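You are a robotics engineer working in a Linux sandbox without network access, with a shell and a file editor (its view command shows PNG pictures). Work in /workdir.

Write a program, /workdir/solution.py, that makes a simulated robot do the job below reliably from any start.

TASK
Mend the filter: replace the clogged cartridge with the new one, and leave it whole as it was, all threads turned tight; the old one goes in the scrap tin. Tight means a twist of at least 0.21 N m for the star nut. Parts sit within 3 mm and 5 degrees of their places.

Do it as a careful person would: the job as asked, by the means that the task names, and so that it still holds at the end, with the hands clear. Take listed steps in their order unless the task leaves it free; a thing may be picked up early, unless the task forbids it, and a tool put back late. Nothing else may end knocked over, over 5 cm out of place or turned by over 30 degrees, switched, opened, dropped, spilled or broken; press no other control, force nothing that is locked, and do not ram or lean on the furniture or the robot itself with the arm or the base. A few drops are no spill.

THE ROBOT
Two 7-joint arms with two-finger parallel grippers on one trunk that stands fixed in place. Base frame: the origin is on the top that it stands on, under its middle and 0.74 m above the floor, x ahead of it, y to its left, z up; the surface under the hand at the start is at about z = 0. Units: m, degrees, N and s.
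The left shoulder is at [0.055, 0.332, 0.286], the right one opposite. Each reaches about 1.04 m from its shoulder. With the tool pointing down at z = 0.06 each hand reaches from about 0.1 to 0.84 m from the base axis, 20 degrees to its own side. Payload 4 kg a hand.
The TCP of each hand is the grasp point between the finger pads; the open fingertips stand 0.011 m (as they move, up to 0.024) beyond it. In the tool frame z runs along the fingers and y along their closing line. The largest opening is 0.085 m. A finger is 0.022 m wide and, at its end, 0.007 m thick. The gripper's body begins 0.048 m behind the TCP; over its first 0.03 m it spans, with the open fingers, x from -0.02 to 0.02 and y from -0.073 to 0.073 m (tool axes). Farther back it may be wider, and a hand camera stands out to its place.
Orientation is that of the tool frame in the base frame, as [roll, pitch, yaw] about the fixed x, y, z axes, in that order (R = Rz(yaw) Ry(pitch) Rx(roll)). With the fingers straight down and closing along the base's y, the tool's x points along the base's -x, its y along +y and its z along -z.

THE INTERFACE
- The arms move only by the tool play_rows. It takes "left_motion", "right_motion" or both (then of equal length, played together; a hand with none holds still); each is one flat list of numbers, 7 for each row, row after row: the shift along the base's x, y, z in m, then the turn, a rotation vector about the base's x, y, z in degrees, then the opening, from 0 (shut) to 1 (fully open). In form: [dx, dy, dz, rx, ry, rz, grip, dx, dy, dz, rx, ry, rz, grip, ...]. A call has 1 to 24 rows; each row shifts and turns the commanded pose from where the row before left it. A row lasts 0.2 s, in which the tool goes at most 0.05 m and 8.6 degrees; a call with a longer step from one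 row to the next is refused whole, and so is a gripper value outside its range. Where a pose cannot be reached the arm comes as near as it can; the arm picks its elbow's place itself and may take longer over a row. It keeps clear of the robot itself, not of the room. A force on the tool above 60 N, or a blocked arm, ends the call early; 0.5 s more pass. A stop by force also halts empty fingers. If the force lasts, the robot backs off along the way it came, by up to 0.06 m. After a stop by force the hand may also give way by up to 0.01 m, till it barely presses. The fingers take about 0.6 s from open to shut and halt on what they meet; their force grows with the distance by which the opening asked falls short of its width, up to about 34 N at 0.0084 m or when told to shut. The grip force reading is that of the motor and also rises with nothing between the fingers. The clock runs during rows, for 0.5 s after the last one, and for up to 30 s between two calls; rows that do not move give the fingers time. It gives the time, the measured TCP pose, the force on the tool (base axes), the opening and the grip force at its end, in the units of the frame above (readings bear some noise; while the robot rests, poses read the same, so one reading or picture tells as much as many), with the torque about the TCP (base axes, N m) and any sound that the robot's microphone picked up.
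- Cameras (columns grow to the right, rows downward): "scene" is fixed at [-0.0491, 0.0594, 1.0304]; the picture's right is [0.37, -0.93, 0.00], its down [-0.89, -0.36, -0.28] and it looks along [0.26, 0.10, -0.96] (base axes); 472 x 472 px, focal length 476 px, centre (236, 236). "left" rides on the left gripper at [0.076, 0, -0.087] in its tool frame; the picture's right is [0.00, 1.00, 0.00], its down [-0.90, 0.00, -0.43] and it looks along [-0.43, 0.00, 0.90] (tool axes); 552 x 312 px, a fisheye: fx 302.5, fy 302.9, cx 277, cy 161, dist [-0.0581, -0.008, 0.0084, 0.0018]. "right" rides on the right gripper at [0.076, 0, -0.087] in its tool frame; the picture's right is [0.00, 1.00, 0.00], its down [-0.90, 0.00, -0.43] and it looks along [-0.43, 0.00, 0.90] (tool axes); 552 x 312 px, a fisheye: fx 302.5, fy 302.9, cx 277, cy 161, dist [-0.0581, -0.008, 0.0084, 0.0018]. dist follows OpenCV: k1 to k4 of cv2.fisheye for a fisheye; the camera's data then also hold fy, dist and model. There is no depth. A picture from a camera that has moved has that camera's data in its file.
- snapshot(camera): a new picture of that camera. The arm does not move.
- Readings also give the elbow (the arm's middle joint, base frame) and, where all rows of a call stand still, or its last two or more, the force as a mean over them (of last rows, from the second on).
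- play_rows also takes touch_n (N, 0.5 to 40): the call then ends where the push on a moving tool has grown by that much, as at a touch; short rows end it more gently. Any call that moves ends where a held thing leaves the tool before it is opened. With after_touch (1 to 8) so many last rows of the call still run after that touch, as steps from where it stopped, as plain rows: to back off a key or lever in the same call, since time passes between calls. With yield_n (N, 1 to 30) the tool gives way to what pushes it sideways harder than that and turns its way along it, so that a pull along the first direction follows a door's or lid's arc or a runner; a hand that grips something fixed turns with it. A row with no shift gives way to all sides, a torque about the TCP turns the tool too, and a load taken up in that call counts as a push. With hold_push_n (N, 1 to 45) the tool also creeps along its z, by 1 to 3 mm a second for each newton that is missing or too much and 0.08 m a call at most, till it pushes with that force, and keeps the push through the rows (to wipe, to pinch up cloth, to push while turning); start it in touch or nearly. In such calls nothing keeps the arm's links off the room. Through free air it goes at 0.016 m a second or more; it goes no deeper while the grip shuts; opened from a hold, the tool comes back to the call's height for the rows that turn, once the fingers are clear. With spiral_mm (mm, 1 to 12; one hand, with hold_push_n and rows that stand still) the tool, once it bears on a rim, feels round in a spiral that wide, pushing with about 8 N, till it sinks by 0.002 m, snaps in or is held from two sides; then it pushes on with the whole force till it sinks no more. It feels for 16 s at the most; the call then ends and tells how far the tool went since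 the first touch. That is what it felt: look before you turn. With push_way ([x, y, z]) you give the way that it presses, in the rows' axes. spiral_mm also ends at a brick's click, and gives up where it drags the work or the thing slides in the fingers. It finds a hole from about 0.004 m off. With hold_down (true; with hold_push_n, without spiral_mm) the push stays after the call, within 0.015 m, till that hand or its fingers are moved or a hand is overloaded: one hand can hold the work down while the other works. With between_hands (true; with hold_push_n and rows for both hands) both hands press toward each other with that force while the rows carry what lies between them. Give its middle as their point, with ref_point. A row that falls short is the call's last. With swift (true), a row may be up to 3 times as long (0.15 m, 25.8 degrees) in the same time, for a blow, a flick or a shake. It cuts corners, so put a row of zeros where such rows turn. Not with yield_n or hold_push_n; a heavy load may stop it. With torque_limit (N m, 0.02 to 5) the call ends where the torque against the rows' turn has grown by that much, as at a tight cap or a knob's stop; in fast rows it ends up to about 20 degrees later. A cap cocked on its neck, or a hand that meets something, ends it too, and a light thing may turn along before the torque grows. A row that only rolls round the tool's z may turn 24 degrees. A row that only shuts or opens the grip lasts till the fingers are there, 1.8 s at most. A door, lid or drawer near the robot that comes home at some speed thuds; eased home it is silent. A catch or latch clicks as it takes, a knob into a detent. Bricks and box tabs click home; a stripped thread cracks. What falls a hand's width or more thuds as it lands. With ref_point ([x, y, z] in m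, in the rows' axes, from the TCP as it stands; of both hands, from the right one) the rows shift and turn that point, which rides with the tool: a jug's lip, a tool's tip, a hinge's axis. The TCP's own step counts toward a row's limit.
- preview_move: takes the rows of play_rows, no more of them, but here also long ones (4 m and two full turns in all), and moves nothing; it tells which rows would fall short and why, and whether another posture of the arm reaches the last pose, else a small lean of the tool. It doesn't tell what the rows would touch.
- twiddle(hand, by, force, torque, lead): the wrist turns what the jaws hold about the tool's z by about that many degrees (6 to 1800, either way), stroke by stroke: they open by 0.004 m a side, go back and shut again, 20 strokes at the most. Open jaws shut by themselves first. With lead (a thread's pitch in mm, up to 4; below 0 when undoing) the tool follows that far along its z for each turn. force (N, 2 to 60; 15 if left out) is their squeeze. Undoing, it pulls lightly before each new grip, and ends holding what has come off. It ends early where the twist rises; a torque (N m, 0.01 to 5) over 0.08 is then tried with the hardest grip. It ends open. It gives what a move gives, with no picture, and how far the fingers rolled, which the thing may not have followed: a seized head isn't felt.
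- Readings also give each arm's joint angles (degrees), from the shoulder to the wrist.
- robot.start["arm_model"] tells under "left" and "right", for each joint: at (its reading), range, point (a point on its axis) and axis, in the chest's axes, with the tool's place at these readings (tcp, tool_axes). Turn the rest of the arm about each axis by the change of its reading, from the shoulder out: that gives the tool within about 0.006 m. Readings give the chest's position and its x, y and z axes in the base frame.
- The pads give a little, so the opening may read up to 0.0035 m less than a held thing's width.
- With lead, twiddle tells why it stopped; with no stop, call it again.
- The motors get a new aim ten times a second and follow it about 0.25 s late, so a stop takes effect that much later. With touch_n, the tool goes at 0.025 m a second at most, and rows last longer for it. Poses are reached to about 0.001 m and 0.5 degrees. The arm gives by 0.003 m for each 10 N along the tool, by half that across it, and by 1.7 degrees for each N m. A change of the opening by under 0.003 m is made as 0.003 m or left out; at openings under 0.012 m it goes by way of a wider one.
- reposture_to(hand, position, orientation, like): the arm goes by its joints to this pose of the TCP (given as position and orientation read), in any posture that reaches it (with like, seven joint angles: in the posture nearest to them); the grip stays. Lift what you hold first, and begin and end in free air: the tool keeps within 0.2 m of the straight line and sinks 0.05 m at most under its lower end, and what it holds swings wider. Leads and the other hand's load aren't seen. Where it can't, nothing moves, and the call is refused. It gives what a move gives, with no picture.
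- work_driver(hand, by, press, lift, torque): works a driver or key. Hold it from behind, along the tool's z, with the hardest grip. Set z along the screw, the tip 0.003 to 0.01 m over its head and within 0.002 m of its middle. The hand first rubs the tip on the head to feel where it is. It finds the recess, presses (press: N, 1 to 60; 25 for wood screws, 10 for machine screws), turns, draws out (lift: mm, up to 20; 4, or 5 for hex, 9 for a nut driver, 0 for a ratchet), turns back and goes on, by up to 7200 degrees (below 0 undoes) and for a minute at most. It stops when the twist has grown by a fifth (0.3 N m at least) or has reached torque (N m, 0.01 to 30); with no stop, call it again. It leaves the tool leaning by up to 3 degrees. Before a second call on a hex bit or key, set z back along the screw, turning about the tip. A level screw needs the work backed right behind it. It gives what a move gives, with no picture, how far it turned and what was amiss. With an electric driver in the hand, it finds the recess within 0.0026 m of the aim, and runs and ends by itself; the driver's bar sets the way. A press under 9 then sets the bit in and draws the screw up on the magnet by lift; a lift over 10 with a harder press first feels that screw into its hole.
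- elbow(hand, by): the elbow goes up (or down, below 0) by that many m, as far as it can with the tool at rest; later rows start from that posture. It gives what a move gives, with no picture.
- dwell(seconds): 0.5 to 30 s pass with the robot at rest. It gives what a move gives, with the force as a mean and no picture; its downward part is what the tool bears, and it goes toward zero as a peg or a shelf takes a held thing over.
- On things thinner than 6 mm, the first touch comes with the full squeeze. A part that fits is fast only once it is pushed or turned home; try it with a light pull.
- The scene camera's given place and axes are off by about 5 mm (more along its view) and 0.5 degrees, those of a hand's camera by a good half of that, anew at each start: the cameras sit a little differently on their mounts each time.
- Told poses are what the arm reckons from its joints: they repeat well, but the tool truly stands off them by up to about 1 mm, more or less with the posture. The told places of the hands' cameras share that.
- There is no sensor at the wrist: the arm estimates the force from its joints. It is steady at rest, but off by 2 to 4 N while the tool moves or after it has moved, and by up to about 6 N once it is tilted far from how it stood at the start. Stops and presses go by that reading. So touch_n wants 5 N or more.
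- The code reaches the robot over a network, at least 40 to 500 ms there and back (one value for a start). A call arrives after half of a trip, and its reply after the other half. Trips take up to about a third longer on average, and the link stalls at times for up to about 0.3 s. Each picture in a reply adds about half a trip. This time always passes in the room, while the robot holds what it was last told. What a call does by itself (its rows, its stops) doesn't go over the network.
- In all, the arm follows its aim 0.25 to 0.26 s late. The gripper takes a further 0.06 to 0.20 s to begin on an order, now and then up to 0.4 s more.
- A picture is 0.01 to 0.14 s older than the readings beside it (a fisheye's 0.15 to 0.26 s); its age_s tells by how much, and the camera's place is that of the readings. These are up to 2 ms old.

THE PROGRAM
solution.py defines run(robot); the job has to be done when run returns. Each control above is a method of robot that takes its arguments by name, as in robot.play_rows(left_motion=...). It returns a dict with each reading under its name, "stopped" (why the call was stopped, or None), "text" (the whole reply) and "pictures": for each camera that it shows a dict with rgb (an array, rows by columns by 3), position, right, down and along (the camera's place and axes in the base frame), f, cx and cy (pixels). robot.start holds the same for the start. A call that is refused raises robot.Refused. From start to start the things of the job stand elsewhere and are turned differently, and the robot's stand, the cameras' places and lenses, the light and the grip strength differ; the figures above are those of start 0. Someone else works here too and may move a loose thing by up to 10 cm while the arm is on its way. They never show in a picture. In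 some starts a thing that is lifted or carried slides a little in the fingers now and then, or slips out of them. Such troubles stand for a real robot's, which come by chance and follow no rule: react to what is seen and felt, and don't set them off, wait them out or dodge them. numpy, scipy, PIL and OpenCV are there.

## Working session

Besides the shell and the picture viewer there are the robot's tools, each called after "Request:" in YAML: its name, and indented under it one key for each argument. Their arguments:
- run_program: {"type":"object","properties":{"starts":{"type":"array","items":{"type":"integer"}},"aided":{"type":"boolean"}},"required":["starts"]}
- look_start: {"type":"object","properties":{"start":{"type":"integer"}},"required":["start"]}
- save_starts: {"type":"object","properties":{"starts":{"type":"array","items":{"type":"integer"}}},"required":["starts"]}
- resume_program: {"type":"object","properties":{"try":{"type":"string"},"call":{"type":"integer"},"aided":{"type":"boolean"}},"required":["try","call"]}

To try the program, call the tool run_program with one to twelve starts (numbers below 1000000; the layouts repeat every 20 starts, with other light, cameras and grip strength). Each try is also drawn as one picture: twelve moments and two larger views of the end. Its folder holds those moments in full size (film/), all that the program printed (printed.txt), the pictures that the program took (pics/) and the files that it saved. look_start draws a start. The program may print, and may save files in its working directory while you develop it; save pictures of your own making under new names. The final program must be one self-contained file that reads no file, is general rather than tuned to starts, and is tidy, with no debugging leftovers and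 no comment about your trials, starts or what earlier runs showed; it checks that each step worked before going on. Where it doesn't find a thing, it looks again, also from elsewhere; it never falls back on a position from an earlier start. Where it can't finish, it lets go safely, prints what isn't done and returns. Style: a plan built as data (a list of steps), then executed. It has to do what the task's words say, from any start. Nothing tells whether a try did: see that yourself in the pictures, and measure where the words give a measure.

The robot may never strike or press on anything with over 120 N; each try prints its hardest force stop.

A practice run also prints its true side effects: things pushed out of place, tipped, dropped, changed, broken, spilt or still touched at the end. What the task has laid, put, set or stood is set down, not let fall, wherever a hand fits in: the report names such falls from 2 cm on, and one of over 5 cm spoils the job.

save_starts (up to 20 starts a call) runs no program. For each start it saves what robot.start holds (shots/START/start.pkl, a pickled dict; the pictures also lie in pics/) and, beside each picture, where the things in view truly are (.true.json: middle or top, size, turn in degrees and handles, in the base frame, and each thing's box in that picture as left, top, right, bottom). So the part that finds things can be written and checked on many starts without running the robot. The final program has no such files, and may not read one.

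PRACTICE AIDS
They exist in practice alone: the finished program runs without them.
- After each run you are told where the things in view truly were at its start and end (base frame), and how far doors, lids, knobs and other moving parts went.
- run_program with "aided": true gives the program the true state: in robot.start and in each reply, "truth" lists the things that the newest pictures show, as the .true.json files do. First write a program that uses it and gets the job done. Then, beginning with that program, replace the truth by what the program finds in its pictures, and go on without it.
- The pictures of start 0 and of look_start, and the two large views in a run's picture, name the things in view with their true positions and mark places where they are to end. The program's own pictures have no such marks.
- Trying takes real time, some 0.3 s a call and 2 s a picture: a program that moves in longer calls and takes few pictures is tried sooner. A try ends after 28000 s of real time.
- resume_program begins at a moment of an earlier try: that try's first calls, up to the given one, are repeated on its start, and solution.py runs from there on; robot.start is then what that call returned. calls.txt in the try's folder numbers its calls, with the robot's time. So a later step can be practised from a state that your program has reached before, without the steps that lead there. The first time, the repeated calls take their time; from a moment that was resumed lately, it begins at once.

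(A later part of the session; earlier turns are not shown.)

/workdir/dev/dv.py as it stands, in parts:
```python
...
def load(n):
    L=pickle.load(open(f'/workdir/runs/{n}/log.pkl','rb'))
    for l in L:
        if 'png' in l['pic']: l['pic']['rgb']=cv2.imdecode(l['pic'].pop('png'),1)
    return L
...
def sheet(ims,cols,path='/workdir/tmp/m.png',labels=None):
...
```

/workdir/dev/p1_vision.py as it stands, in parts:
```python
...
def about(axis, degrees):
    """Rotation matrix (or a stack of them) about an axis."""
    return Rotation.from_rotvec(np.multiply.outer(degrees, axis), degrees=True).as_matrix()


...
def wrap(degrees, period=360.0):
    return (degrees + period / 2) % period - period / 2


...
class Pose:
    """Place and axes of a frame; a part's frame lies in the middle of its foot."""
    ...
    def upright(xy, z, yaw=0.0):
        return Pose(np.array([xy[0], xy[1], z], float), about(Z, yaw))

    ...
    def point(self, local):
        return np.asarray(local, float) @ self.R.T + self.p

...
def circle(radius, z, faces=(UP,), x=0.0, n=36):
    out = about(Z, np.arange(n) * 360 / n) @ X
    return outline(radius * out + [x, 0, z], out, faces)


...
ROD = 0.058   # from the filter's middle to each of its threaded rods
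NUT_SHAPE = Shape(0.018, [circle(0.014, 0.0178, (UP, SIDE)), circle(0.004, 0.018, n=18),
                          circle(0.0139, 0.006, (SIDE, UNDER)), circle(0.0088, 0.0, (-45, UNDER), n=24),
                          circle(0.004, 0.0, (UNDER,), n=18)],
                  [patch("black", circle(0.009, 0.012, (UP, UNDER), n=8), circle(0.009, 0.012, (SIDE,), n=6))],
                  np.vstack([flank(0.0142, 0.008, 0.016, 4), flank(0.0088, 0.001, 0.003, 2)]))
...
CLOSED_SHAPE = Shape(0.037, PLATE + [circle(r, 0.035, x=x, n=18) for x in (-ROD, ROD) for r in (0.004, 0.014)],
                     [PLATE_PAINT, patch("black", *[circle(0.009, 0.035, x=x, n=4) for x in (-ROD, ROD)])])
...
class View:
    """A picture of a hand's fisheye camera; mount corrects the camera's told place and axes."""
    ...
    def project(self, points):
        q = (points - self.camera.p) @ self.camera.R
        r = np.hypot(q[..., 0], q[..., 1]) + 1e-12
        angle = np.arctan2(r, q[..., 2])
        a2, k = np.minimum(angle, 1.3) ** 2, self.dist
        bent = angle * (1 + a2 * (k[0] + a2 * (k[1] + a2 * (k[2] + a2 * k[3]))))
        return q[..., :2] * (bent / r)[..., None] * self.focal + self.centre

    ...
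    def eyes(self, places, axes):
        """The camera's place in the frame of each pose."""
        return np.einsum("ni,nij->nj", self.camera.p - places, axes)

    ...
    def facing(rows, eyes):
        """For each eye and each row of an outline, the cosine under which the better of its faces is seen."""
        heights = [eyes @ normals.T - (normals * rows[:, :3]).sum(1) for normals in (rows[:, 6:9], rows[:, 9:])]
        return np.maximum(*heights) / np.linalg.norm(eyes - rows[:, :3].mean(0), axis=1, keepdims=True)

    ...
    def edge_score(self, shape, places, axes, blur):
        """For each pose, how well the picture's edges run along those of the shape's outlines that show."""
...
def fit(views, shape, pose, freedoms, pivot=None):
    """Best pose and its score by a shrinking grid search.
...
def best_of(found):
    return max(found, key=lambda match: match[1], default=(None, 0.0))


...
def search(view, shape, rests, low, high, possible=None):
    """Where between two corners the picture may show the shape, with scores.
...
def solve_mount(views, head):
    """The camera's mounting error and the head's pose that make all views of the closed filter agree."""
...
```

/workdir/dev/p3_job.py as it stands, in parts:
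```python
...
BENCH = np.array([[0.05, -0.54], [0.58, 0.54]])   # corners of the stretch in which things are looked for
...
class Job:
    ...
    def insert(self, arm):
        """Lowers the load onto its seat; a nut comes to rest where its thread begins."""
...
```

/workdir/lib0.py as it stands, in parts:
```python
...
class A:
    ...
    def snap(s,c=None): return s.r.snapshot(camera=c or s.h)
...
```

Request:
run_program:
  starts: [120,121,122,123,124,125,126,127,128,129]

```text
start 120: the program ran to its end; ended at 1084 s after 485 calls; force stops 0; side effects: none; picture: runs/030_start120/film.png
truly, at the start (base frame, m): new cartridge middle [0.204, -0.147, 0.049], turned -167.0 degrees; clear sleeve middle [0.31, 0.05, 0.087], turned -90.0 degrees; filter head middle [0.31, 0.05, 0.155], turned -90.0 degrees; star nut middle [0.31, 0.108, 0.163], turned -90.0 degrees; star nut middle [0.31, -0.008, 0.163], turned -90.0 degrees; clogged cartridge middle [0.31, 0.05, 0.087], turned -90.0 degrees; flt scrap top [0.232, 0.348, 0.004], turned -53.0 degrees; wine filter leaflet middle [0.535, 0.167, 0.133], turned -103.0 degrees; scrap tin middle [0.232, 0.348, 0.02], turned -53.0 degrees
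truly, at the end (base frame, m): new cartridge middle [0.31, 0.05, 0.087], turned -137.0 degrees; clear sleeve middle [0.31, 0.05, 0.087], turned -120.0 degrees; filter head middle [0.31, 0.051, 0.156], turned -90.0 degrees; star nut middle [0.31, 0.108, 0.163], turned 18.0 degrees; star nut middle [0.31, -0.008, 0.163], turned 51.0 degrees; clogged cartridge middle [0.234, 0.34, 0.053], turned 0.0 degrees; flt scrap top [0.232, 0.348, 0.004], turned -53.0 degrees; scrap tin middle [0.232, 0.348, 0.02], turned -53.0 degrees
fit the right star nut: the right star nut is not between the fingers
The filter is mended.

start 121: the program ran to its end; ended at 1016 s after 436 calls; force stops 0; side effects: none; picture: runs/030_start121/film.png
truly, at the start (base frame, m): new cartridge middle [0.236, -0.272, 0.049], turned 19.0 degrees; clear sleeve middle [0.36, 0.0, 0.087], turned -90.0 degrees; filter head middle [0.36, 0.0, 0.155], turned -90.0 degrees; star nut middle [0.36, 0.058, 0.163], turned -90.0 degrees; star nut middle [0.36, -0.058, 0.163], turned -90.0 degrees; clogged cartridge middle [0.36, 0.0, 0.087], turned -90.0 degrees; flt scrap top [0.287, 0.247, 0.004], turned -60.0 degrees; wine filter leaflet middle [0.579, 0.066, 0.133], turned -84.0 degrees; scrap tin middle [0.287, 0.247, 0.02], turned -60.0 degrees
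truly, at the end (base frame, m): new cartridge middle [0.36, 0.0, 0.087], turned 79.0 degrees; clear sleeve middle [0.36, 0.0, 0.087], turned -95.0 degrees; filter head middle [0.36, 0.001, 0.156], turned -90.0 degrees; star nut middle [0.36, 0.058, 0.163], turned 3.0 degrees; star nut middle [0.36, -0.058, 0.163], turned 32.0 degrees; clogged cartridge middle [0.296, 0.233, 0.053], turned -91.0 degrees; flt scrap top [0.287, 0.247, 0.004], turned -60.0 degrees
The filter is mended.

start 122: the program ran to its end; ended at 1282 s after 509 calls; force stops 0; side effects: none; picture: runs/030_start122/film.png
truly, at the start (base frame, m): new cartridge middle [0.23, -0.132, 0.049], turned -53.0 degrees; clear sleeve middle [0.36, 0.0, 0.087], turned -90.0 degrees; filter head middle [0.36, 0.0, 0.155], turned -90.0 degrees; star nut middle [0.36, 0.058, 0.163], turned -90.0 degrees; star nut middle [0.36, -0.058, 0.163], turned -90.0 degrees; clogged cartridge middle [0.36, 0.0, 0.087], turned -90.0 degrees; flt scrap top [0.27, 0.265, 0.004], turned -129.0 degrees; wine filter leaflet middle [0.627, -0.107, 0.133], turned -88.0 degrees; scrap tin middle [0.27, 0.265, 0.02], turned -129.0 degrees
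truly, at the end (base frame, m): new cartridge middle [0.36, 0.0, 0.087], turned -24.0 degrees; clear sleeve middle [0.36, 0.0, 0.087], turned -90.0 degrees; filter head middle [0.361, 0.0, 0.156], turned -90.0 degrees; star nut middle [0.36, 0.058, 0.163], turned 179.0 degrees; star nut middle [0.36, -0.058, 0.163], turned 23.0 degrees; clogged cartridge middle [0.259, 0.25, 0.053], turned -90.0 degrees; flt scrap top [0.27, 0.265, 0.004], turned -129.0 degrees
fit the head: the head slipped out of the fingers
fit the head: the fingers met something at the head
The filter is mended.

start 123: the program ran to its end; ended at 1091 s after 435 calls; force stops 0; side effects: none; picture: runs/030_start123/film.png
truly, at the start (base frame, m): new cartridge middle [0.206, -0.194, 0.049], turned 177.0 degrees; clear sleeve middle [0.31, -0.1, 0.087], turned -90.0 degrees; filter head middle [0.31, -0.1, 0.155], turned -90.0 degrees; star nut middle [0.31, -0.042, 0.163], turned -90.0 degrees; star nut middle [0.31, -0.158, 0.163], turned -90.0 degrees; clogged cartridge middle [0.31, -0.1, 0.087], turned -90.0 degrees; flt scrap top [0.209, 0.219, 0.004], turned -87.0 degrees; wine filter leaflet middle [0.53, -0.091, 0.133], turned -78.0 degrees
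truly, at the end (base frame, m): new cartridge middle [0.31, -0.1, 0.087], turned 117.0 degrees; clear sleeve middle [0.31, -0.1, 0.087], turned -60.0 degrees; filter head middle [0.31, -0.1, 0.156], turned -90.0 degrees; star nut middle [0.31, -0.042, 0.163], turned 68.0 degrees; star nut middle [0.31, -0.158, 0.163], turned 2.0 degrees; clogged cartridge middle [0.211, 0.208, 0.053], turned -90.0 degrees; flt scrap top [0.209, 0.219, 0.004], turned -87.0 degrees
The filter is mended.

start 124: the program ran to its end; ended at 1553 s after 593 calls; force stops 0; side effects: none; picture: runs/030_start124/film.png
truly, at the start (base frame, m): new cartridge middle [0.453, 0.032, 0.049], turned 68.0 degrees; clear sleeve middle [0.36, -0.05, 0.087], turned -90.0 degrees; filter head middle [0.36, -0.05, 0.155], turned -90.0 degrees; star nut middle [0.36, 0.008, 0.163], turned -90.0 degrees; star nut middle [0.36, -0.108, 0.163], turned -90.0 degrees; clogged cartridge middle [0.36, -0.05, 0.087], turned -90.0 degrees; flt scrap top [0.261, 0.27, 0.004], turned -60.0 degrees; wine filter leaflet middle [0.614, -0.068, 0.133], turned -88.0 degrees; scrap tin middle [0.261, 0.27, 0.02], turned -60.0 degrees
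truly, at the end (base frame, m): new cartridge middle [0.361, -0.05, 0.087], turned 128.0 degrees; clear sleeve middle [0.36, -0.05, 0.087], turned -121.0 degrees; filter head middle [0.36, -0.05, 0.156], turned 90.0 degrees; star nut middle [0.36, 0.008, 0.163], turned -33.0 degrees; star nut middle [0.36, -0.108, 0.163], turned -30.0 degrees; clogged cartridge middle [0.26, 0.247, 0.053], turned -120.0 degrees; flt scrap top [0.261, 0.27, 0.004], turned -60.0 degrees
fit the head: the head slipped out of the fingers
turn the right star nut tight: the fingers did not close on the right star nut
turn the left star nut tight: the left star nut did not come tight on the head
The filter is mended.

start 125: the program ran to its end; ended at 1059 s after 441 calls; force stops 0; side effects: none; picture: runs/030_start125/film.png
truly, at the start (base frame, m): new cartridge middle [0.37, -0.118, 0.049], turned 159.0 degrees; clear sleeve middle [0.36, 0.1, 0.087], turned -90.0 degrees; filter head middle [0.36, 0.1, 0.155], turned -90.0 degrees; star nut middle [0.36, 0.158, 0.163], turned -90.0 degrees; star nut middle [0.36, 0.042, 0.163], turned -90.0 degrees; clogged cartridge middle [0.36, 0.1, 0.087], turned -90.0 degrees; flt scrap top [0.29, 0.447, 0.004], turned -101.0 degrees; wine filter leaflet middle [0.586, 0.194, 0.133], turned -83.0 degrees
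truly, at the end (base frame, m): new cartridge middle [0.36, 0.1, 0.087], turned -140.0 degrees; clear sleeve middle [0.36, 0.101, 0.087], turned -30.0 degrees; filter head middle [0.36, 0.101, 0.156], turned -90.0 degrees; star nut middle [0.36, 0.158, 0.163], turned 22.0 degrees; star nut middle [0.36, 0.042, 0.163], turned -57.0 degrees; clogged cartridge middle [0.292, 0.44, 0.053], turned 30.0 degrees; flt scrap top [0.29, 0.447, 0.004], turned -101.0 degrees; scrap tin middle [0.29, 0.447, 0.02], turned -101.0 degrees
The filter is mended.

start 126: the program ran to its end; ended at 1072 s after 431 calls; force stops 0; side effects: none; picture: runs/030_start126/film.png
truly, at the start (base frame, m): new cartridge middle [0.357, -0.335, 0.049], turned 169.0 degrees; clear sleeve middle [0.36, 0.0, 0.087], turned -90.0 degrees; filter head middle [0.36, 0.0, 0.155], turned -90.0 degrees; star nut middle [0.36, 0.058, 0.163], turned -90.0 degrees; star nut middle [0.36, -0.058, 0.163], turned -90.0 degrees; clogged cartridge middle [0.36, 0.0, 0.087], turned -90.0 degrees; flt scrap top [0.344, 0.192, 0.004], turned -77.0 degrees; scrap tin middle [0.344, 0.192, 0.02], turned -77.0 degrees
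truly, at the end (base frame, m): new cartridge middle [0.357, -0.335, 0.049], turned 169.0 degrees; clear sleeve middle [0.36, 0.0, 0.087], turned -90.0 degrees; filter head middle [0.503, -0.511, 0.019], turned -115.0 degrees; star nut middle [0.446, -0.244, 0.009], turned -56.0 degrees; star nut middle [0.369, -0.195, 0.009], turned -29.0 degrees; clogged cartridge middle [0.36, 0.0, 0.087], turned -90.0 degrees; flt scrap top [0.344, 0.192, 0.004], turned -77.0 degrees
take the head off: the head slipped out of the fingers
take the head off: the head is nowhere to be seen
take the head off: the head is nowhere to be seen
take the head off: the head is nowhere to be seen
take the head off: the head is nowhere to be seen
take the head off: the head is nowhere to be seen
Not done: take the head off; take the sleeve off; put the clogged cartridge in the scrap tin; fit the new cartridge; fit the sleeve; fit the head; fit the left star nut; fit the right star nut; turn the right star nut snug; turn the left star nut snug; turn the right star nut tight; turn the left star nut tight; take the hands clear

start 127: the program ran to its end; ended at 1198 s after 443 calls; force stops 0; side effects: none; picture: runs/030_start127/film.png
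truly, at the start (base frame, m): new cartridge middle [0.443, -0.251, 0.049], turned -138.0 degrees; clear sleeve middle [0.31, 0.05, 0.087], turned -90.0 degrees; filter head middle [0.31, 0.05, 0.155], turned -90.0 degrees; star nut middle [0.31, 0.108, 0.163], turned -90.0 degrees; star nut middle [0.31, -0.008, 0.163], turned -90.0 degrees; clogged cartridge middle [0.31, 0.05, 0.087], turned -90.0 degrees; flt scrap top [0.312, 0.308, 0.004], turned -75.0 degrees; wine filter leaflet middle [0.544, 0.176, 0.133], turned -93.0 degrees; scrap tin middle [0.312, 0.308, 0.02], turned -75.0 degrees
truly, at the end (base frame, m): new cartridge middle [0.31, 0.05, 0.087], turned -108.0 degrees; clear sleeve middle [0.31, 0.05, 0.087], turned 145.0 degrees; filter head middle [0.31, 0.05, 0.156], turned -91.0 degrees; star nut middle [0.31, 0.108, 0.163], turned 80.0 degrees; star nut middle [0.31, -0.008, 0.163], turned -78.0 degrees; clogged cartridge middle [0.313, 0.306, 0.053], turned 0.0 degrees; flt scrap top [0.312, 0.308, 0.004], turned -75.0 degrees; scrap tin middle [0.312, 0.308, 0.02], turned -75.0 degrees
The filter is mended.

start 128: the program ran to its end; ended at 975 s after 435 calls; force stops 0; side effects: none; picture: runs/030_start128/film.png
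truly, at the start (base frame, m): new cartridge middle [0.224, -0.165, 0.049], turned 146.0 degrees; clear sleeve middle [0.36, -0.1, 0.087], turned -90.0 degrees; filter head middle [0.36, -0.1, 0.155], turned -90.0 degrees; star nut middle [0.36, -0.042, 0.163], turned -90.0 degrees; star nut middle [0.36, -0.158, 0.163], turned -90.0 degrees; clogged cartridge middle [0.36, -0.1, 0.087], turned -90.0 degrees; flt scrap top [0.473, 0.244, 0.004], turned -103.0 degrees; wine filter leaflet middle [0.561, -0.208, 0.133], turned -81.0 degrees; scrap tin middle [0.473, 0.244, 0.02], turned -103.0 degrees
truly, at the end (base frame, m): new cartridge middle [0.36, -0.1, 0.087], turned 176.0 degrees; clear sleeve middle [0.36, -0.1, 0.087], turned -90.0 degrees; filter head middle [0.361, -0.1, 0.156], turned -90.0 degrees; star nut middle [0.36, -0.042, 0.163], turned 62.0 degrees; star nut middle [0.36, -0.158, 0.163], turned -22.0 degrees; clogged cartridge middle [0.47, 0.237, 0.053], turned -30.0 degrees; flt scrap top [0.473, 0.244, 0.004], turned -103.0 degrees
The filter is mended.

start 129: the program ran to its end; ended at 1263 s after 573 calls; force stops 0; side effects: none; picture: runs/030_start129/film.png
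truly, at the start (base frame, m): new cartridge middle [0.297, -0.189, 0.049], turned 128.0 degrees; clear sleeve middle [0.36, 0.05, 0.087], turned -90.0 degrees; filter head middle [0.36, 0.05, 0.155], turned -90.0 degrees; star nut middle [0.36, 0.108, 0.163], turned -90.0 degrees; star nut middle [0.36, -0.008, 0.163], turned -90.0 degrees; clogged cartridge middle [0.36, 0.05, 0.087], turned -90.0 degrees; flt scrap top [0.297, 0.388, 0.004], turned -88.0 degrees; wine filter leaflet middle [0.619, 0.168, 0.133], turned -90.0 degrees; scrap tin middle [0.297, 0.388, 0.02], turned -88.0 degrees
truly, at the end (base frame, m): new cartridge middle [0.36, 0.05, 0.087], turned -171.0 degrees; clear sleeve middle [0.36, 0.05, 0.087], turned -155.0 degrees; filter head middle [0.36, 0.05, 0.156], turned -91.0 degrees; star nut middle [0.36, 0.108, 0.163], turned 62.0 degrees; star nut middle [0.36, -0.008, 0.163], turned -45.0 degrees; clogged cartridge middle [0.297, 0.385, 0.053], turned -84.0 degrees; flt scrap top [0.297, 0.388, 0.004], turned -88.0 degrees; scrap tin middle [0.297, 0.388, 0.02], turned -88.0 degrees
put the clogged cartridge in the scrap tin: the clogged cartridge slipped out of the fingers
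The filter is mended.
```

```bash
cd /workdir; cp solution.py dev/sol_v4.py; for d in runs/030_*; do echo "== $d"; cat $d/printed.txt; done
```

```text
== runs/030_start120
fit the right star nut: the right star nut is not between the fingers
The filter is mended.
== runs/030_start121
The filter is mended.
== runs/030_start122
fit the head: the head slipped out of the fingers
fit the head: the fingers met something at the head
The filter is mended.
== runs/030_start123
The filter is mended.
== runs/030_start124
fit the head: the head slipped out of the fingers
turn the right star nut tight: the fingers did not close on the right star nut
turn the left star nut tight: the left star nut did not come tight on the head
The filter is mended.
== runs/030_start125
The filter is mended.
== runs/030_start126
take the head off: the head slipped out of the fingers
take the head off: the head is nowhere to be seen
take the head off: the head is nowhere to be seen
take the head off: the head is nowhere to be seen
take the head off: the head is nowhere to be seen
take the head off: the head is nowhere to be seen
Not done: take the head off; take the sleeve off; put the clogged cartridge in the scrap tin; fit the new cartridge; fit the sleeve; fit the head; fit the left star nut; fit the right star nut; turn the right star nut snug; turn the left star nut snug; turn the right star nut tight; turn the left star nut tight; take the hands clear
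== runs/030_start127
The filter is mended.
== runs/030_start128
The filter is mended.
== runs/030_start129
put the clogged cartridge in the scrap tin: the clogged cartridge slipped out of the fingers
The filter is mended.
```

```bash
cd /workdir; cmp solution.py dev/sol_v4.py; ls runs/030_start126 runs/030_start126/film; ls runs/030_start126/pics | wc -l; ls runs/030_start126/pics | head -8; head -5 runs/030_start126/calls.txt | cut -c1-200; grep -n -i -e stop -e thud -e sound runs/030_start126/calls.txt | cut -c1-200 | head; cat dev/sl.py
```

```text
runs/030_start126:
calls.txt
film
film.png
pics
printed.txt
solution.py

runs/030_start126/film:
00_0s.png
01_48s.png
02_81s.png
03_129s.png
04_198s.png
05_249s.png
06_357s.png
07_447s.png
08_618s.png
09_849s.png
10_948s.png
11_1072s.png
244
000_left.json
000_left.png
000_right.json
000_right.png
000_scene.json
000_scene.png
007_left.json
007_left.png
1 5.5 s play_rows
2 7.8 s play_rows
3 13.4 s play_rows
4 17.4 s play_rows
5 17.6 s snapshot
import sys,pickle,numpy as np,cv2
sys.path.insert(0,'/workdir/dev')
from dv import *
L=load(sys.argv[1]); cols=int(sys.argv[2]); sc=float(sys.argv[3]); idx=[int(x) for x in sys.argv[4:]]
sheet([cv2.resize(L[i]['pic']['rgb'],None,fx=sc,fy=sc,interpolation=cv2.INTER_AREA if sc<1 else cv2.INTER_CUBIC) for i in idx],cols,labels=[f"{i} {L[i]['tag']} {L[i]['t']:.0f}s" for i in idx])
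```

View /workdir/runs/030_start126/film.png

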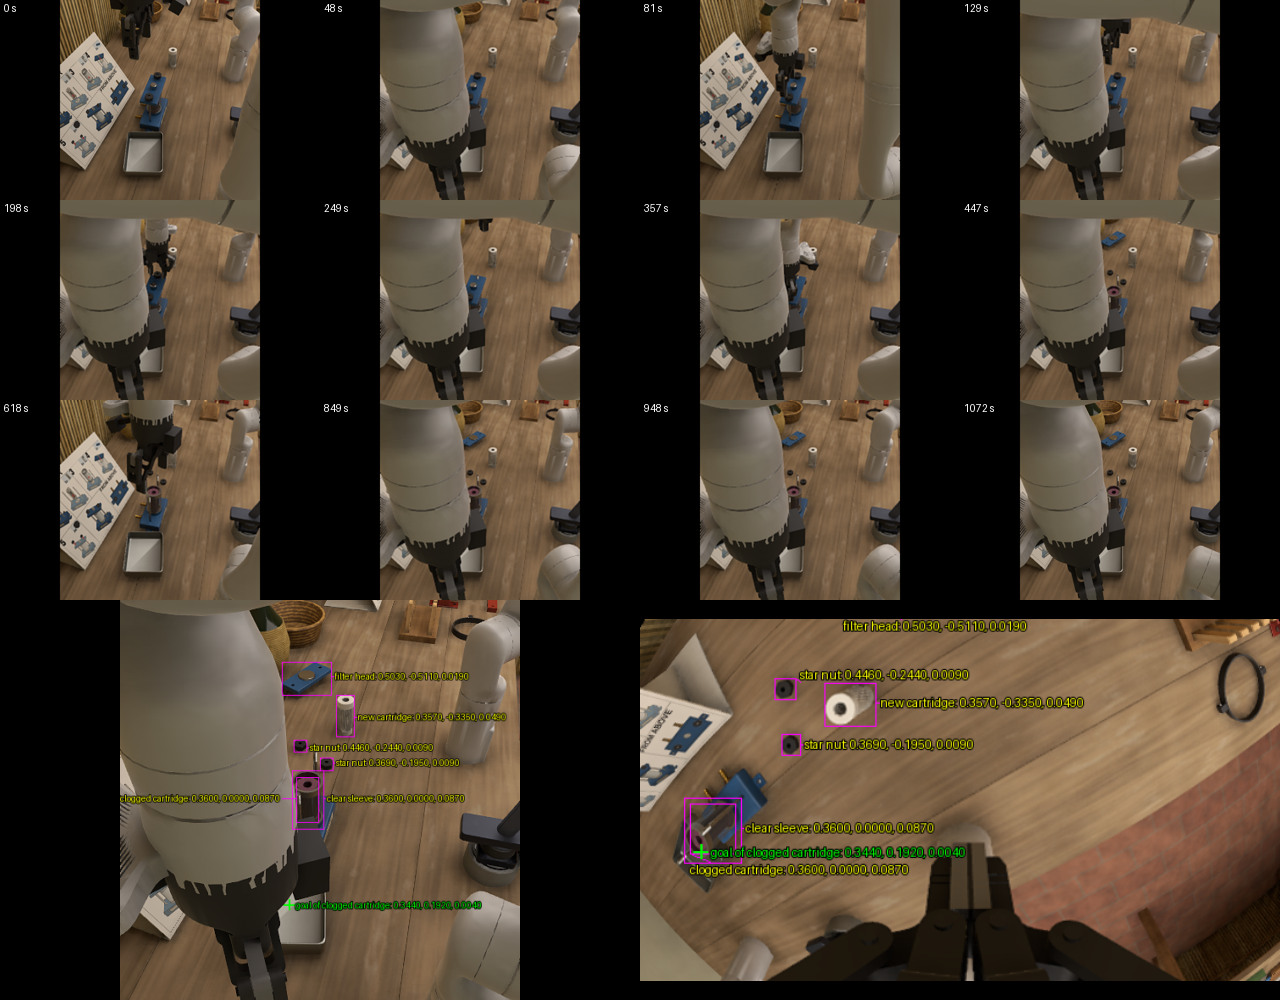

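```bash
cd /workdir; cat dev/dv.py | head -40; cat > dev/ps.py <<'E'
import sys,glob,json,numpy as np,cv2
sys.path.insert(0,'/workdir/dev')
from dv import sheet
d='/workdir/runs/'+sys.argv[1]; F=sorted(f for f in glob.glob(d+'/pics/*.png') if not f.split('/')[-1].startswith('000'))
if len(sys.argv)==2:
    for i,f in enumerate(F):
        j=json.load(open(f[:-3]+'json')); print(i,f.split('/')[-1][:-4],np.round(j['position'],2).tolist(),end=' | ')
    sys.exit()
cols=int(sys.argv[2]); sc=float(sys.argv[3]); idx=[int(x) for x in sys.argv[4:]]
sheet([cv2.resize(cv2.imread(F[i])[...,::-1],None,fx=sc,fy=sc,interpolation=cv2.INTER_AREA if sc<1 else cv2.INTER_CUBIC) for i in idx],cols,labels=[f"{i} {F[i].split('/')[-1][:-4]}" for i in idx])
E
python dev/ps.py 030_start126 | cut -c1-2600
```

```text
import pickle,sys,time
from sol import *
np.set_printoptions(precision=2,suppress=True,linewidth=200)
def load(n):
    L=pickle.load(open(f'/workdir/runs/{n}/log.pkl','rb'))
    for l in L:
        if 'png' in l['pic']: l['pic']['rgb']=cv2.imdecode(l['pic'].pop('png'),1)
    return L
def tr(l,name): return [t for t in l['truth'] if t['name']==name]
def sheet(ims,cols,path='/workdir/tmp/m.png',labels=None):
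    h=max(i.shape[0] for i in ims); w=max(i.shape[1] for i in ims)
    M=np.zeros((h*((len(ims)+cols-1)//cols),w*cols,3),np.uint8)
    for k,i in enumerate(ims):
        if i.ndim==2: i=np.dstack([i]*3)
        i=np.ascontiguousarray(np.clip(i,0,255).astype(np.uint8))
        if labels: cv2.putText(i,str(labels[k]),(2,11),cv2.FONT_HERSHEY_PLAIN,0.9,(255,255,0),1)
        M[(k//cols)*h:(k//cols)*h+i.shape[0],(k%cols)*w:(k%cols)*w+i.shape[1]]=i
    cv2.imwrite(path,M[...,::-1])
def draw(rgb,v,shape,pose,sc=3,crop=True):
    im=cv2.resize((255*(rgb/255.)**0.7).astype(np.uint8),None,fx=sc,fy=sc,interpolation=cv2.INTER_CUBIC)
    P=pose.point(shape.edges[:,:3]); sh=((shape.edges[:,6:]@pose.R.T)*(v.camera.p-P)).sum(1)>=0
    uv=(v.project(P[sh])+0.5)*sc-0.5
    for p in uv: cv2.circle(im,tuple(int(round(x)) for x in p),1,(255,0,0),-1)
    if crop:
        lo=np.maximum(uv.min(0)-25,0).astype(int); hi=(uv.max(0)+25).astype(int); im=im[lo[1]:hi[1],lo[0]:hi[0]]
    return im
SH={'star nut':NUT_SHAPE,'filter head':HEAD_SHAPE,'clear sleeve':SLEEVE_SHAPE,'clogged cartridge':OLD_SHAPE,'new cartridge':NEW_SHAPE}
def near(runs,name,maxd=0.1):
    for n in runs:
        for i,l in enumerate(load(n)):
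            if not l['mount'].any(): continue
            for t in tr(l,name):
                c=np.array(t['centre']); top=c[2]+t['size'][2]/2
                if np.linalg.norm(c[:2]-l['p'][:2])<0.02 and l['p'][2]-top<maxd:
                    yield n,i,l,t,Pose.upright(c,c[2]-t['size'][2]/2,t['yaw'])
0 007_left [0.33, 0.36, 0.51] | 1 011_left [0.16, 0.14, 0.51] | 2 019_right [0.33, -0.36, 0.51] | 3 023_right [0.16, -0.14, 0.51] | 4 032_left [0.29, -0.0, 0.39] | 5 035_left [0.28, -0.06, 0.31] | 6 037_left [0.36, -0.08, 0.31] | 7 040_left [0.44, 0.06, 0.31] | 8 042_left [0.36, 0.08, 0.31] | 9 045_left [0.44, -0.0, 0.39] | 10 053_right [0.28, -0.0, 0.39] | 11 055_right [0.28, -0.06, 0.31] | 12 058_right [0.36, 0.08, 0.31] | 13 060_right [0.44, 0.06, 0.31] | 14 063_right [0.36, -0.08, 0.31] | 15 065_right [0.44, -0.0, 0.39] | 16 071_right [0.36, 0.02, 0.4] | 17 075_right [0.36, 0.02, 0.32] | 18 079_right [0.36, 0.02, 0.27] | 19 112_right [0.29, -0.08, 0.4] | 20 116_right [0.44, -0.16, 0.4] | 21 119_right [0.43, -0.16, 0.13] | 22 125_right [0.43, -0.16, 0.4] | 23 129_right [0.36, 0.13, 0.4] | 24 132_right [0.36, 0.13, 0.32] | 25 139_right [0.36, 0.13, 0.27] | 26 169_right [0.29, 0.02, 0.4] | 27 175_right [0.52, -0.25, 0.4] | 28 178_right [0.52, -0.25, 0.13] | 29 183_right [0.52, -0.24, 0.4] | 30 189_right [0.36, 0.08, 0.4] | 31 192_right [0.36, 0.08, 0.3] | 32 198_right [0.36, 0.08, 0.25] | 33 201_right [0.36, 0.08, 0.4] | 34 205_right [0.31, -0.39, 0.51] | 35 207_right [0.43, -0.33, 0.51] | 36 209_right [0.31, -0.26, 0.51] | 37 211_right [0.16, -0.14, 0.51] | 38 215_right [0.33, -0.36, 0.5] | 39 221_left [0.17, 0.14, 0.51] | 40 225_left [0.33, 0.35, 0.51] | 41 229_right [0.38, -0.53, 0.27] | 42 233_right [0.53, -0.57, 0.27] | 43 239_right [0.57, -0.47, 0.27] | 44 243_right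 [0.46, -0.39, 0.27] | 45 246_right [0.48, -0.15, 0.51] | 46 248_right [0.33, 0.03, 0.51] | 47 252_right [0.33, -0.33, 0.51] | 48 255_left [0.48, 0.15, 0.51] | 49 257_left [0.33, -0.03, 0.51] | 50 259_left [0.33, 0.17, 0.51] | 51 262_right [0.31, -0.39, 0.51] | 52 264_right [0.43, -0.33, 0.51] | 53 267_right [0.31, -0.26, 0.51] | 54 269_right [0.16, -0.14, 0.51] | 55 273_right [0.33, -0.36, 0.51] | 56 277_left [0.16, 0.14, 0.51] | 57 282_left [0.33, 0.35, 0.51] | 58 286_right [0.38, -0.53, 0.27] | 59 291_right [0.53, -0.57, 0.27] | 60 295_right [0.57, -0.47, 0.27] | 61 300_right [0.46, -0.39, 0.27] | 62 303_right [0.48, -0.15, 0.51] | 63 305_right [0.33, 0.03, 0.51] | 64 309_right [0.33, -0.33, 0.51] | 65 312_left [0.48, 0.15, 0.51] | 66 315_left [0.33, -0.03, 0.51] | 67 317_left [0.33, 0.17, 0.51] | 68 320_right [0.31, -0.39, 0.51] | 69 322_right [0.43, -0.33, 0.51] | 70 324_right [0.31, -0.26, 0.51] | 71 326_right [0.16, -0.14, 0.51] | 72 329_right [0.33, -0.36, 0.51] | 73 335_left [0.16, 0.14, 0.51] | 74 338_left [0.33, 0.36, 0.51] | 75 342_right [0.37, -0.53, 0.27] | 76 347_right [0
```

```bash
cd /workdir; python dev/ps.py 030_start126 3 0.85 31 33 34 35 41 42 43 44 30; sed -n 196,208p runs/030_start126/calls.txt
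```

```text
196 518.6 s play_rows
197 522.2 s play_rows
198 523.4 s play_rows
199 525.1 s play_rows
200 525.3 s snapshot
201 527.4 s play_rows
202 531.0 s play_rows
203 532.7 s play_rows
204 533.0 s snapshot
205 537.9 s play_rows
206 542.0 s play_rows
207 542.2 s snapshot
208 545.9 s play_rows
```

View /workdir/tmp/m.png

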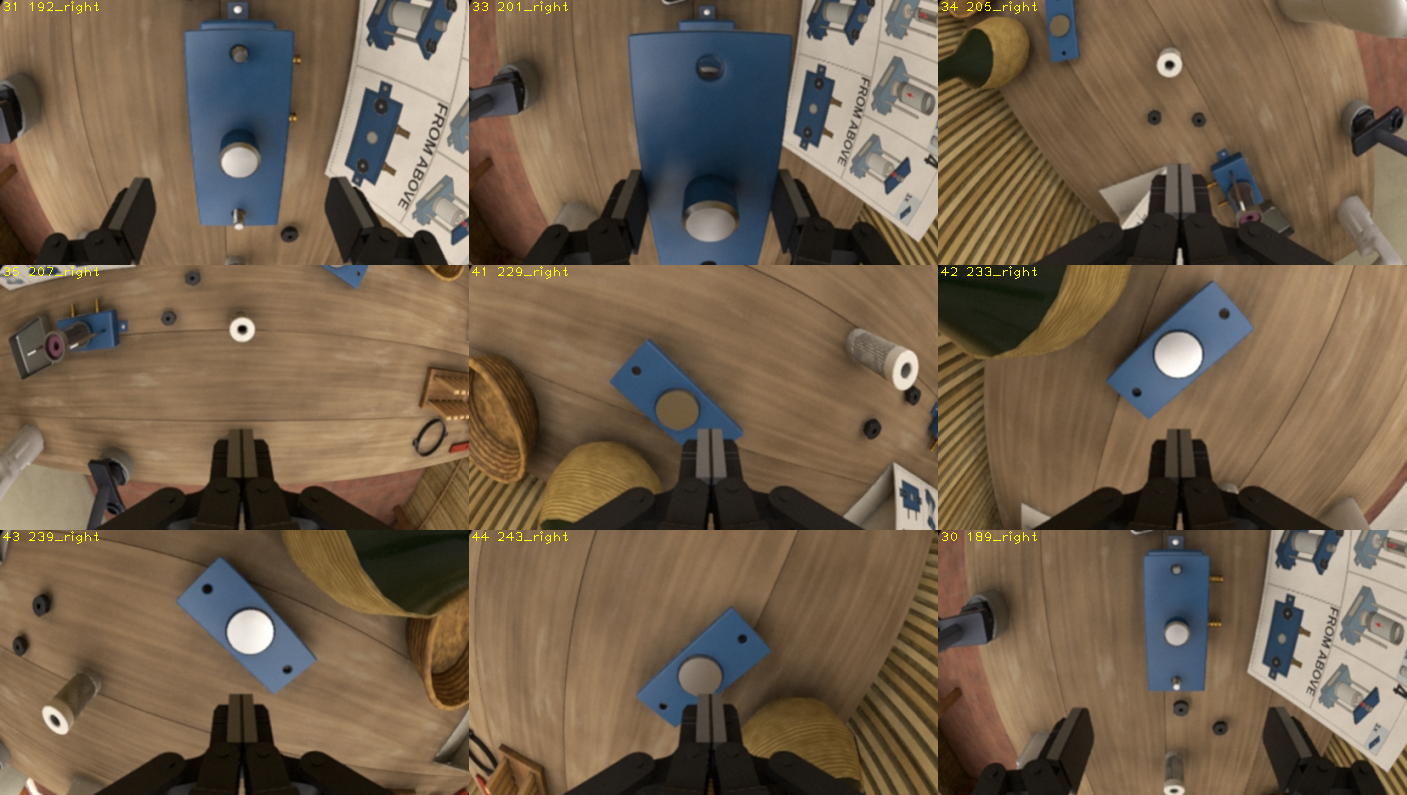

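```bash
cd /workdir; python dev/ps.py 030_start124 | tr '|' '\n' | tail -32 | tr '\n' '|'; echo; grep -n twiddle runs/030_start124/calls.txt | tr '\n' '|'; echo; grep twiddle runs/030_start12[0-35789]/calls.txt | awk '{print $1}' | cut -d/ -f2,3 | sed 's/030_start//; s/calls.txt//' | tr '\n' ' '; N=$(python dev/ps.py 030_start124 | tr '|' '\n' | grep -c _); echo $N; python dev/ps.py 030_start124 4 0.62 $(seq $((N-24)) $((N-1)))
```

```text
 81 392_right [0.36, -0.13, 0.25] | 82 399_right [0.4, 0.2, 0.4] | 83 402_right [0.4, 0.2, 0.16] | 84 406_right [0.41, 0.2, 0.11] | 85 409_right [0.41, 0.2, 0.4] | 86 411_right [0.36, 0.08, 0.4] | 87 414_right [0.36, 0.08, 0.29] | 88 420_right [0.36, 0.08, 0.28] | 89 442_right [0.47, -0.24, 0.4] | 90 445_right [0.47, -0.24, 0.16] | 91 450_right [0.47, -0.24, 0.11] | 92 453_right [0.47, -0.24, 0.4] | 93 457_right [0.36, -0.03, 0.4] | 94 460_right [0.36, -0.03, 0.29] | 95 464_right [0.36, -0.03, 0.28] | 96 491_right [0.43, -0.14, 0.27] | 97 503_right [0.36, -0.07, 0.27] | 98 517_right [0.34, -0.18, 0.27] | 99 524_right [0.36, -0.03, 0.4] | 100 527_right [0.36, -0.03, 0.32] | 101 530_right [0.36, -0.03, 0.27] | 102 552_right [0.34, -0.18, 0.27] | 103 568_right [0.36, -0.07, 0.27] | 104 574_right [0.36, -0.07, 0.4] | 105 577_right [0.36, -0.07, 0.32] | 106 580_right [0.36, -0.07, 0.27] | 107 607_right [0.29, -0.03, 0.4] | 108 609_right [0.36, 0.08, 0.4] | 109 612_right [0.36, 0.09, 0.29] | 110 617_right [0.36, 0.08, 0.27] | 111 648_right [0.35, -0.07, 0.27] | 
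436:436 1052.0 s twiddle|448:448 1090.6 s twiddle|458:458 1121.5 s twiddle|491:491 1217.3 s twiddle|507:507 1261.1 s twiddle|583:583 1521.2 s twiddle|
120/:439 120/:448 120/:459 120/:475 121/:391 121/:403 121/:412 121/:426 122/:465 122/:475 122/:484 122/:499 123/:392 123/:403 123/:414 123/:427 125/:395 125/:407 125/:417 125/:431 127/:396 127/:408 127/:417 127/:433 128/:384 128/:396 128/:409 128/:425 129/:527 129/:536 129/:547 129/:563 112
```

View /workdir/tmp/m.png

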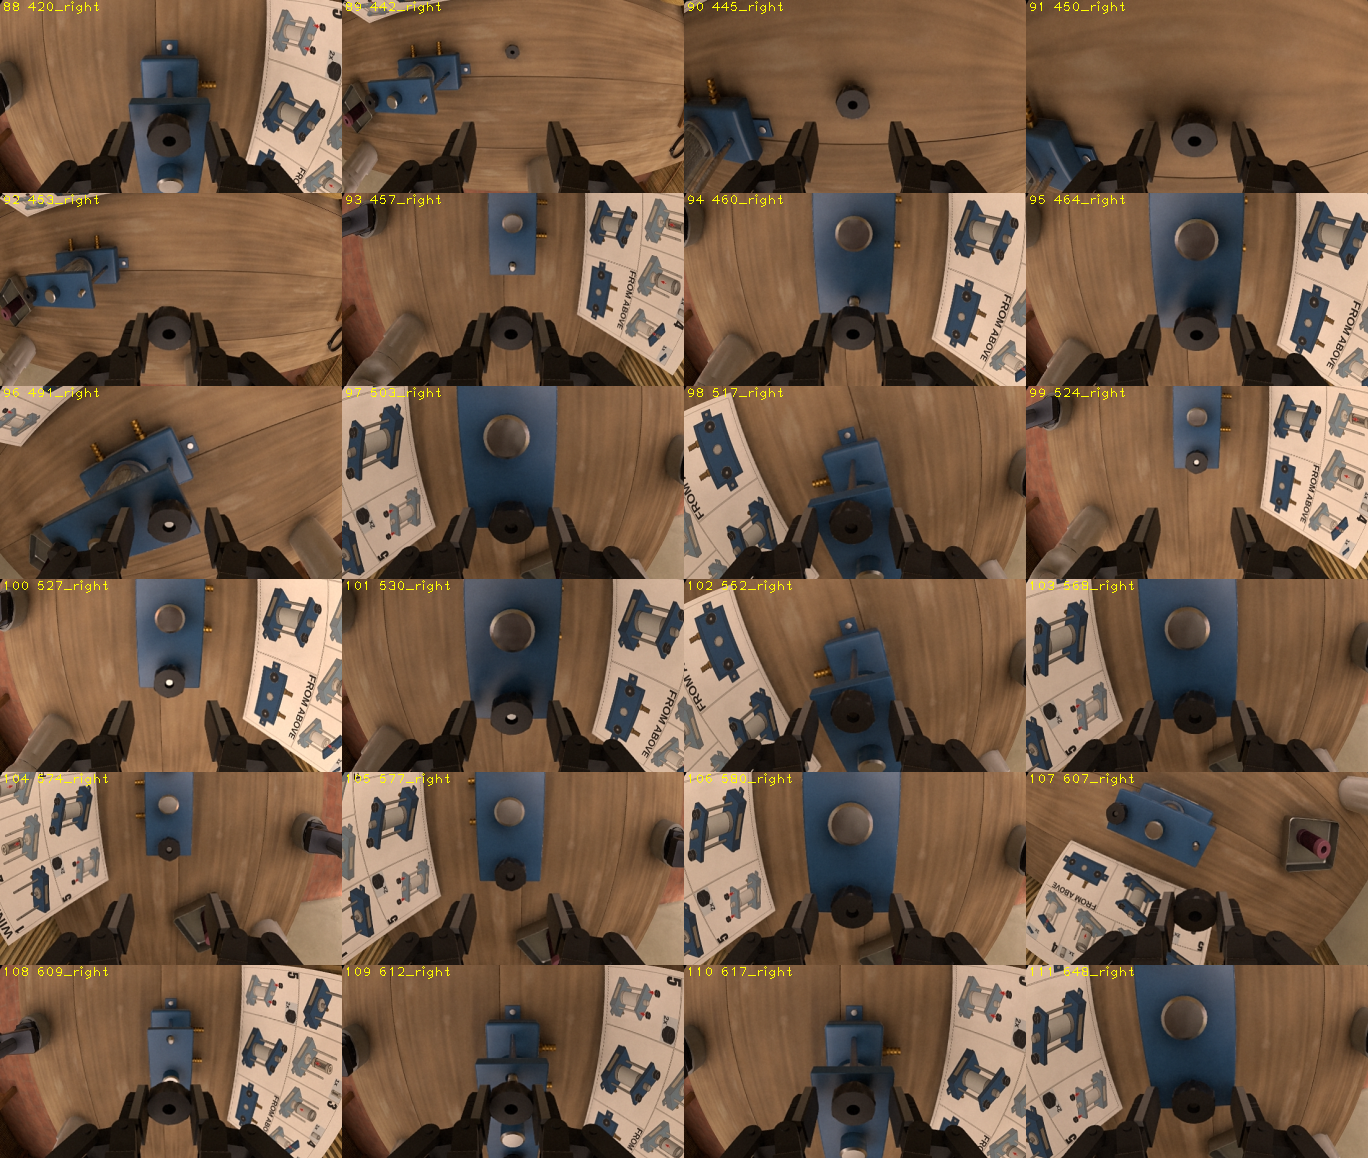

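```bash
cd /workdir; cat > dev/pv.py <<'E'
import sys,glob,json,numpy as np,cv2
sys.path.insert(0,'/workdir/dev')
from dv import *
class Pics:
    def __init__(s,run):
        d='/workdir/runs/'+run; s.F=sorted(f for f in glob.glob(d+'/pics/*.png') if not f.split('/')[-1].startswith('000'))
        s.calls=[l.split() for l in open(d+'/calls.txt')]; s.snap=[int(c[0]) for c in s.calls if c[-1]=='snapshot']
        s.side=[f[:-4].split('_')[-1] for f in s.F]; s.mount={'left':np.zeros(6),'right':np.zeros(6)}
        s.P=[None]*len(s.F)
    def pic(s,i):
        if s.P[i] is None:
            j=json.load(open(s.F[i][:-3]+'json')); j['rgb']=np.ascontiguousarray(cv2.imread(s.F[i])[...,::-1]); s.P[i]=j
        return s.P[i]
    def view(s,i): return View(s.pic(i),s.mount[s.side[i]])
    def calibrate(s):
        rests=[Pose(np.array([0,0,0.137]),about(Z,a)) for a in np.arange(0,180,10.)]
        pose,_=best_of([m for i in range(4) for m in search(s.view(i),CLOSED_SHAPE,rests,*BENCH)])
        head=Pose.upright(pose.xy,0.137,90+wrap(pose.yaw-90,180))
        for side,r in (('left',range(4,10)),('right',range(10,16))):
            s.mount[side],head,sc=solve_mount([s.view(i) for i in r],head)
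        s.filter=Pose.upright(head.xy,0,head.yaw); return s
import os,pickle
def pics(run):
    f='/workdir/tmp/c_%s.pkl'%run; p=Pics(run)
    if os.path.exists(f): p.mount,p.filter=pickle.load(open(f,'rb'))
    else: p.calibrate(); pickle.dump((p.mount,p.filter),open(f,'wb'))
    return p
E
cat > tmp/e2.py <<'E'
import sys; sys.path.insert(0,'/workdir/dev')
from pv import *
for st in (120,121,122,123,124,125,127,128,129):
    p=pics('030_start%d'%st); out=[]
    for c in p.calls:
        if c[-1]=='twiddle':
            i=next(k for k,n in enumerate(p.snap) if n>int(c[0])); v=p.view(i)
            tcp=v.told.p+v.told.R@np.array([0,-0.9*-0.076-0.43*0.087,0.43*0.076+0.9*0.087])
            seat=min([p.filter@Pose.upright((a,0),0.157) for a in (-ROD,ROD)],key=lambda s:np.linalg.norm(s.xy-tcp[:2]))
            pose,sc=fit([v],NUT_SHAPE,seat,[("shift",Z,0.008,0.001)])
            out.append('%d:%.2f z%.1f'%(i,sc,1000*(pose.p[2]-0.154)))
    print(st,out)
E
python tmp/e2.py
```

```text
120 ['95:0.76 z-0.1', '96:0.79 z0.3', '97:0.71 z-0.3', '98:0.72 z0.1']
121 ['86:0.76 z1.2', '87:0.79 z0.5', '88:0.77 z1.3', '89:0.77 z0.8']
122 ['103:0.70 z0.3', '104:0.79 z-0.1', '105:0.77 z-0.1', '106:0.79 z-0.1']
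123 ['86:0.75 z0.1', '87:0.83 z0.4', '88:0.78 z-0.0', '89:0.79 z0.7']
124 ['96:0.86 z0.2', '97:0.75 z3.4', '98:0.76 z3.6', '102:0.76 z2.9', '103:0.72 z3.9', '111:0.78 z3.2']
125 ['87:0.80 z1.0', '88:0.78 z0.3', '89:0.79 z1.6', '90:0.87 z1.4']
127 ['88:0.85 z0.8', '89:0.72 z0.8', '90:0.74 z0.8', '91:0.79 z1.0']
128 ['86:0.75 z0.2', '87:0.76 z0.9', '88:0.75 z0.6', '89:0.81 z0.6']
129 ['117:0.87 z-0.1', '118:0.80 z1.7', '119:0.79 z0.2', '120:0.76 z1.0']
```

```bash
cd /workdir; cat > tmp/e3.py <<'E'
import sys; sys.path.insert(0,'/workdir/dev')
from pv import *
for st in (120,121,122,123,124,125,127,128,129):
    p=pics('030_start%d'%st); print(st,np.round(p.filter.p*1000,1),round(p.filter.yaw,2),np.round(p.mount['right']*1000,1))
p=pics('030_start124'); ims=[];lab=[]
for i in (96,97,98,103,111):
    v=p.view(i); tcp=v.told.p+v.told.R@np.array([0,0.9*0.076-0.43*0.087,0.43*0.076+0.9*0.087])
    seat=min([p.filter@Pose.upright((a,0),0.154) for a in (-ROD,ROD)],key=lambda s:np.linalg.norm(s.xy-tcp[:2]))
    print(i,np.round([v.edge_score(NUT_SHAPE,(seat.p+dz*Z)[None],seat.R[None],0.8)[0] for dz in np.arange(-0.002,0.007,0.001)],2))
    for dz in (0,0.0035):
        pose=Pose(seat.p+dz*Z,seat.R); im=cv2.resize((255*(p.pic(i)['rgb']/255.)**0.5).astype(np.uint8),None,fx=3,fy=3,interpolation=cv2.INTER_CUBIC)
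        sh=v.facing(NUT_SHAPE.edges,v.eyes(pose.p[None],pose.R[None]))[0]>0
        uv=(v.project(pose.point(NUT_SHAPE.edges[sh,:3]))+0.5)*3-0.5
        for q in uv: cv2.circle(im,tuple(int(round(x)) for x in q),1,(255,0,0),-1)
        c=((v.project(seat.p+0.012*Z))*3).astype(int); ims.append(im[c[1]-135:c[1]+135,c[0]-135:c[0]+135]); lab.append('%d dz %.4f'%(i,dz))
sheet(ims[::2]+ims[1::2],5,labels=lab[::2]+lab[1::2])
E
python tmp/e3.py
```

```text
120 [309.9  50.5   0. ] 90.07 [ 2.2 -0.9  3.7 -0.1  1.  -4. ]
121 [359.7   0.1   0. ] 90.51 [ 1.3 -1.  -0.3  5.6  0.9 -0.8]
122 [360.3   0.1   0. ] 89.95 [ 0.5 -0.5 -3.2 -9.   0.6 -5. ]
123 [ 310.2 -100.1    0. ] 89.99 [ 2.3  3.8 -2.2  0.2  2.3 -1.2]
124 [359.  -50.1   0. ] 90.01 [2.  1.1 1.1 2.9 0.4 2.3]
125 [360.2  99.5   0. ] 89.91 [ 1.  -3.2  4.8  2.9  0.5 -3.6]
127 [309.6  49.7   0. ] 90.25 [ 2.7  1.4 -1.5 -2.6 -1.6 -4.7]
128 [360.1 -99.6   0. ] 89.93 [ 1.   3.6 -4.9 -2.3  1.8 -2.1]
129 [360.   49.9   0. ] 90.3 [-0.6  0.2 -5.  -1.7 -5.  -1.3]
96 [0.2  0.35 0.5  0.45 0.27 0.15 0.11 0.09 0.06]
97 [0.14 0.11 0.16 0.23 0.34 0.43 0.39 0.2  0.1 ]
98 [0.14 0.16 0.14 0.17 0.26 0.38 0.39 0.27 0.17]
103 [0.1  0.11 0.11 0.17 0.27 0.38 0.41 0.27 0.12]
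111 [0.11 0.11 0.15 0.22 0.34 0.43 0.36 0.18 0.09]
```

View /workdir/tmp/m.png

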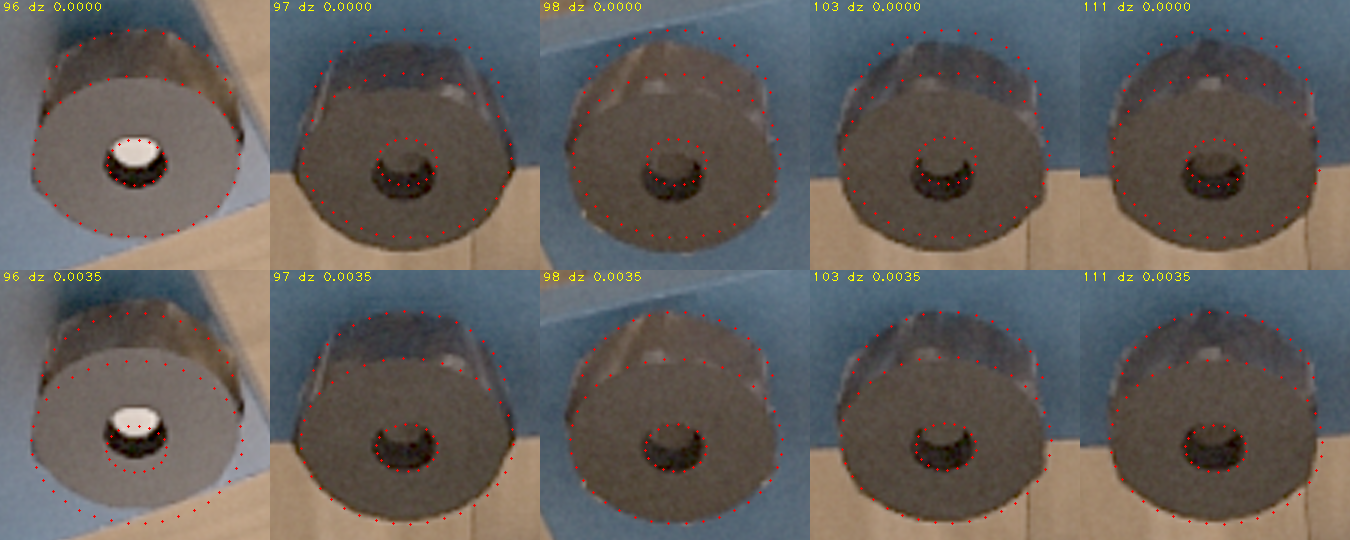

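```bash
cd /workdir; cat > tmp/e4.py <<'E'
import sys; sys.path.insert(0,'/workdir/dev')
from pv import *
a=Pics('030_start120'); b=Pics('030_start122')
L=[(a,i) for i in range(78,95)]+[(b,i) for i in range(66,85)]
sheet([cv2.resize(p.pic(i)['rgb'],None,fx=0.45,fy=0.45,interpolation=cv2.INTER_AREA) for p,i in L],6,labels=['%s %d #%d'%('a' if p is a else 'b',i,p.snap[i]) for p,i in L])
E
python tmp/e4.py
```

```text
(no output)
```

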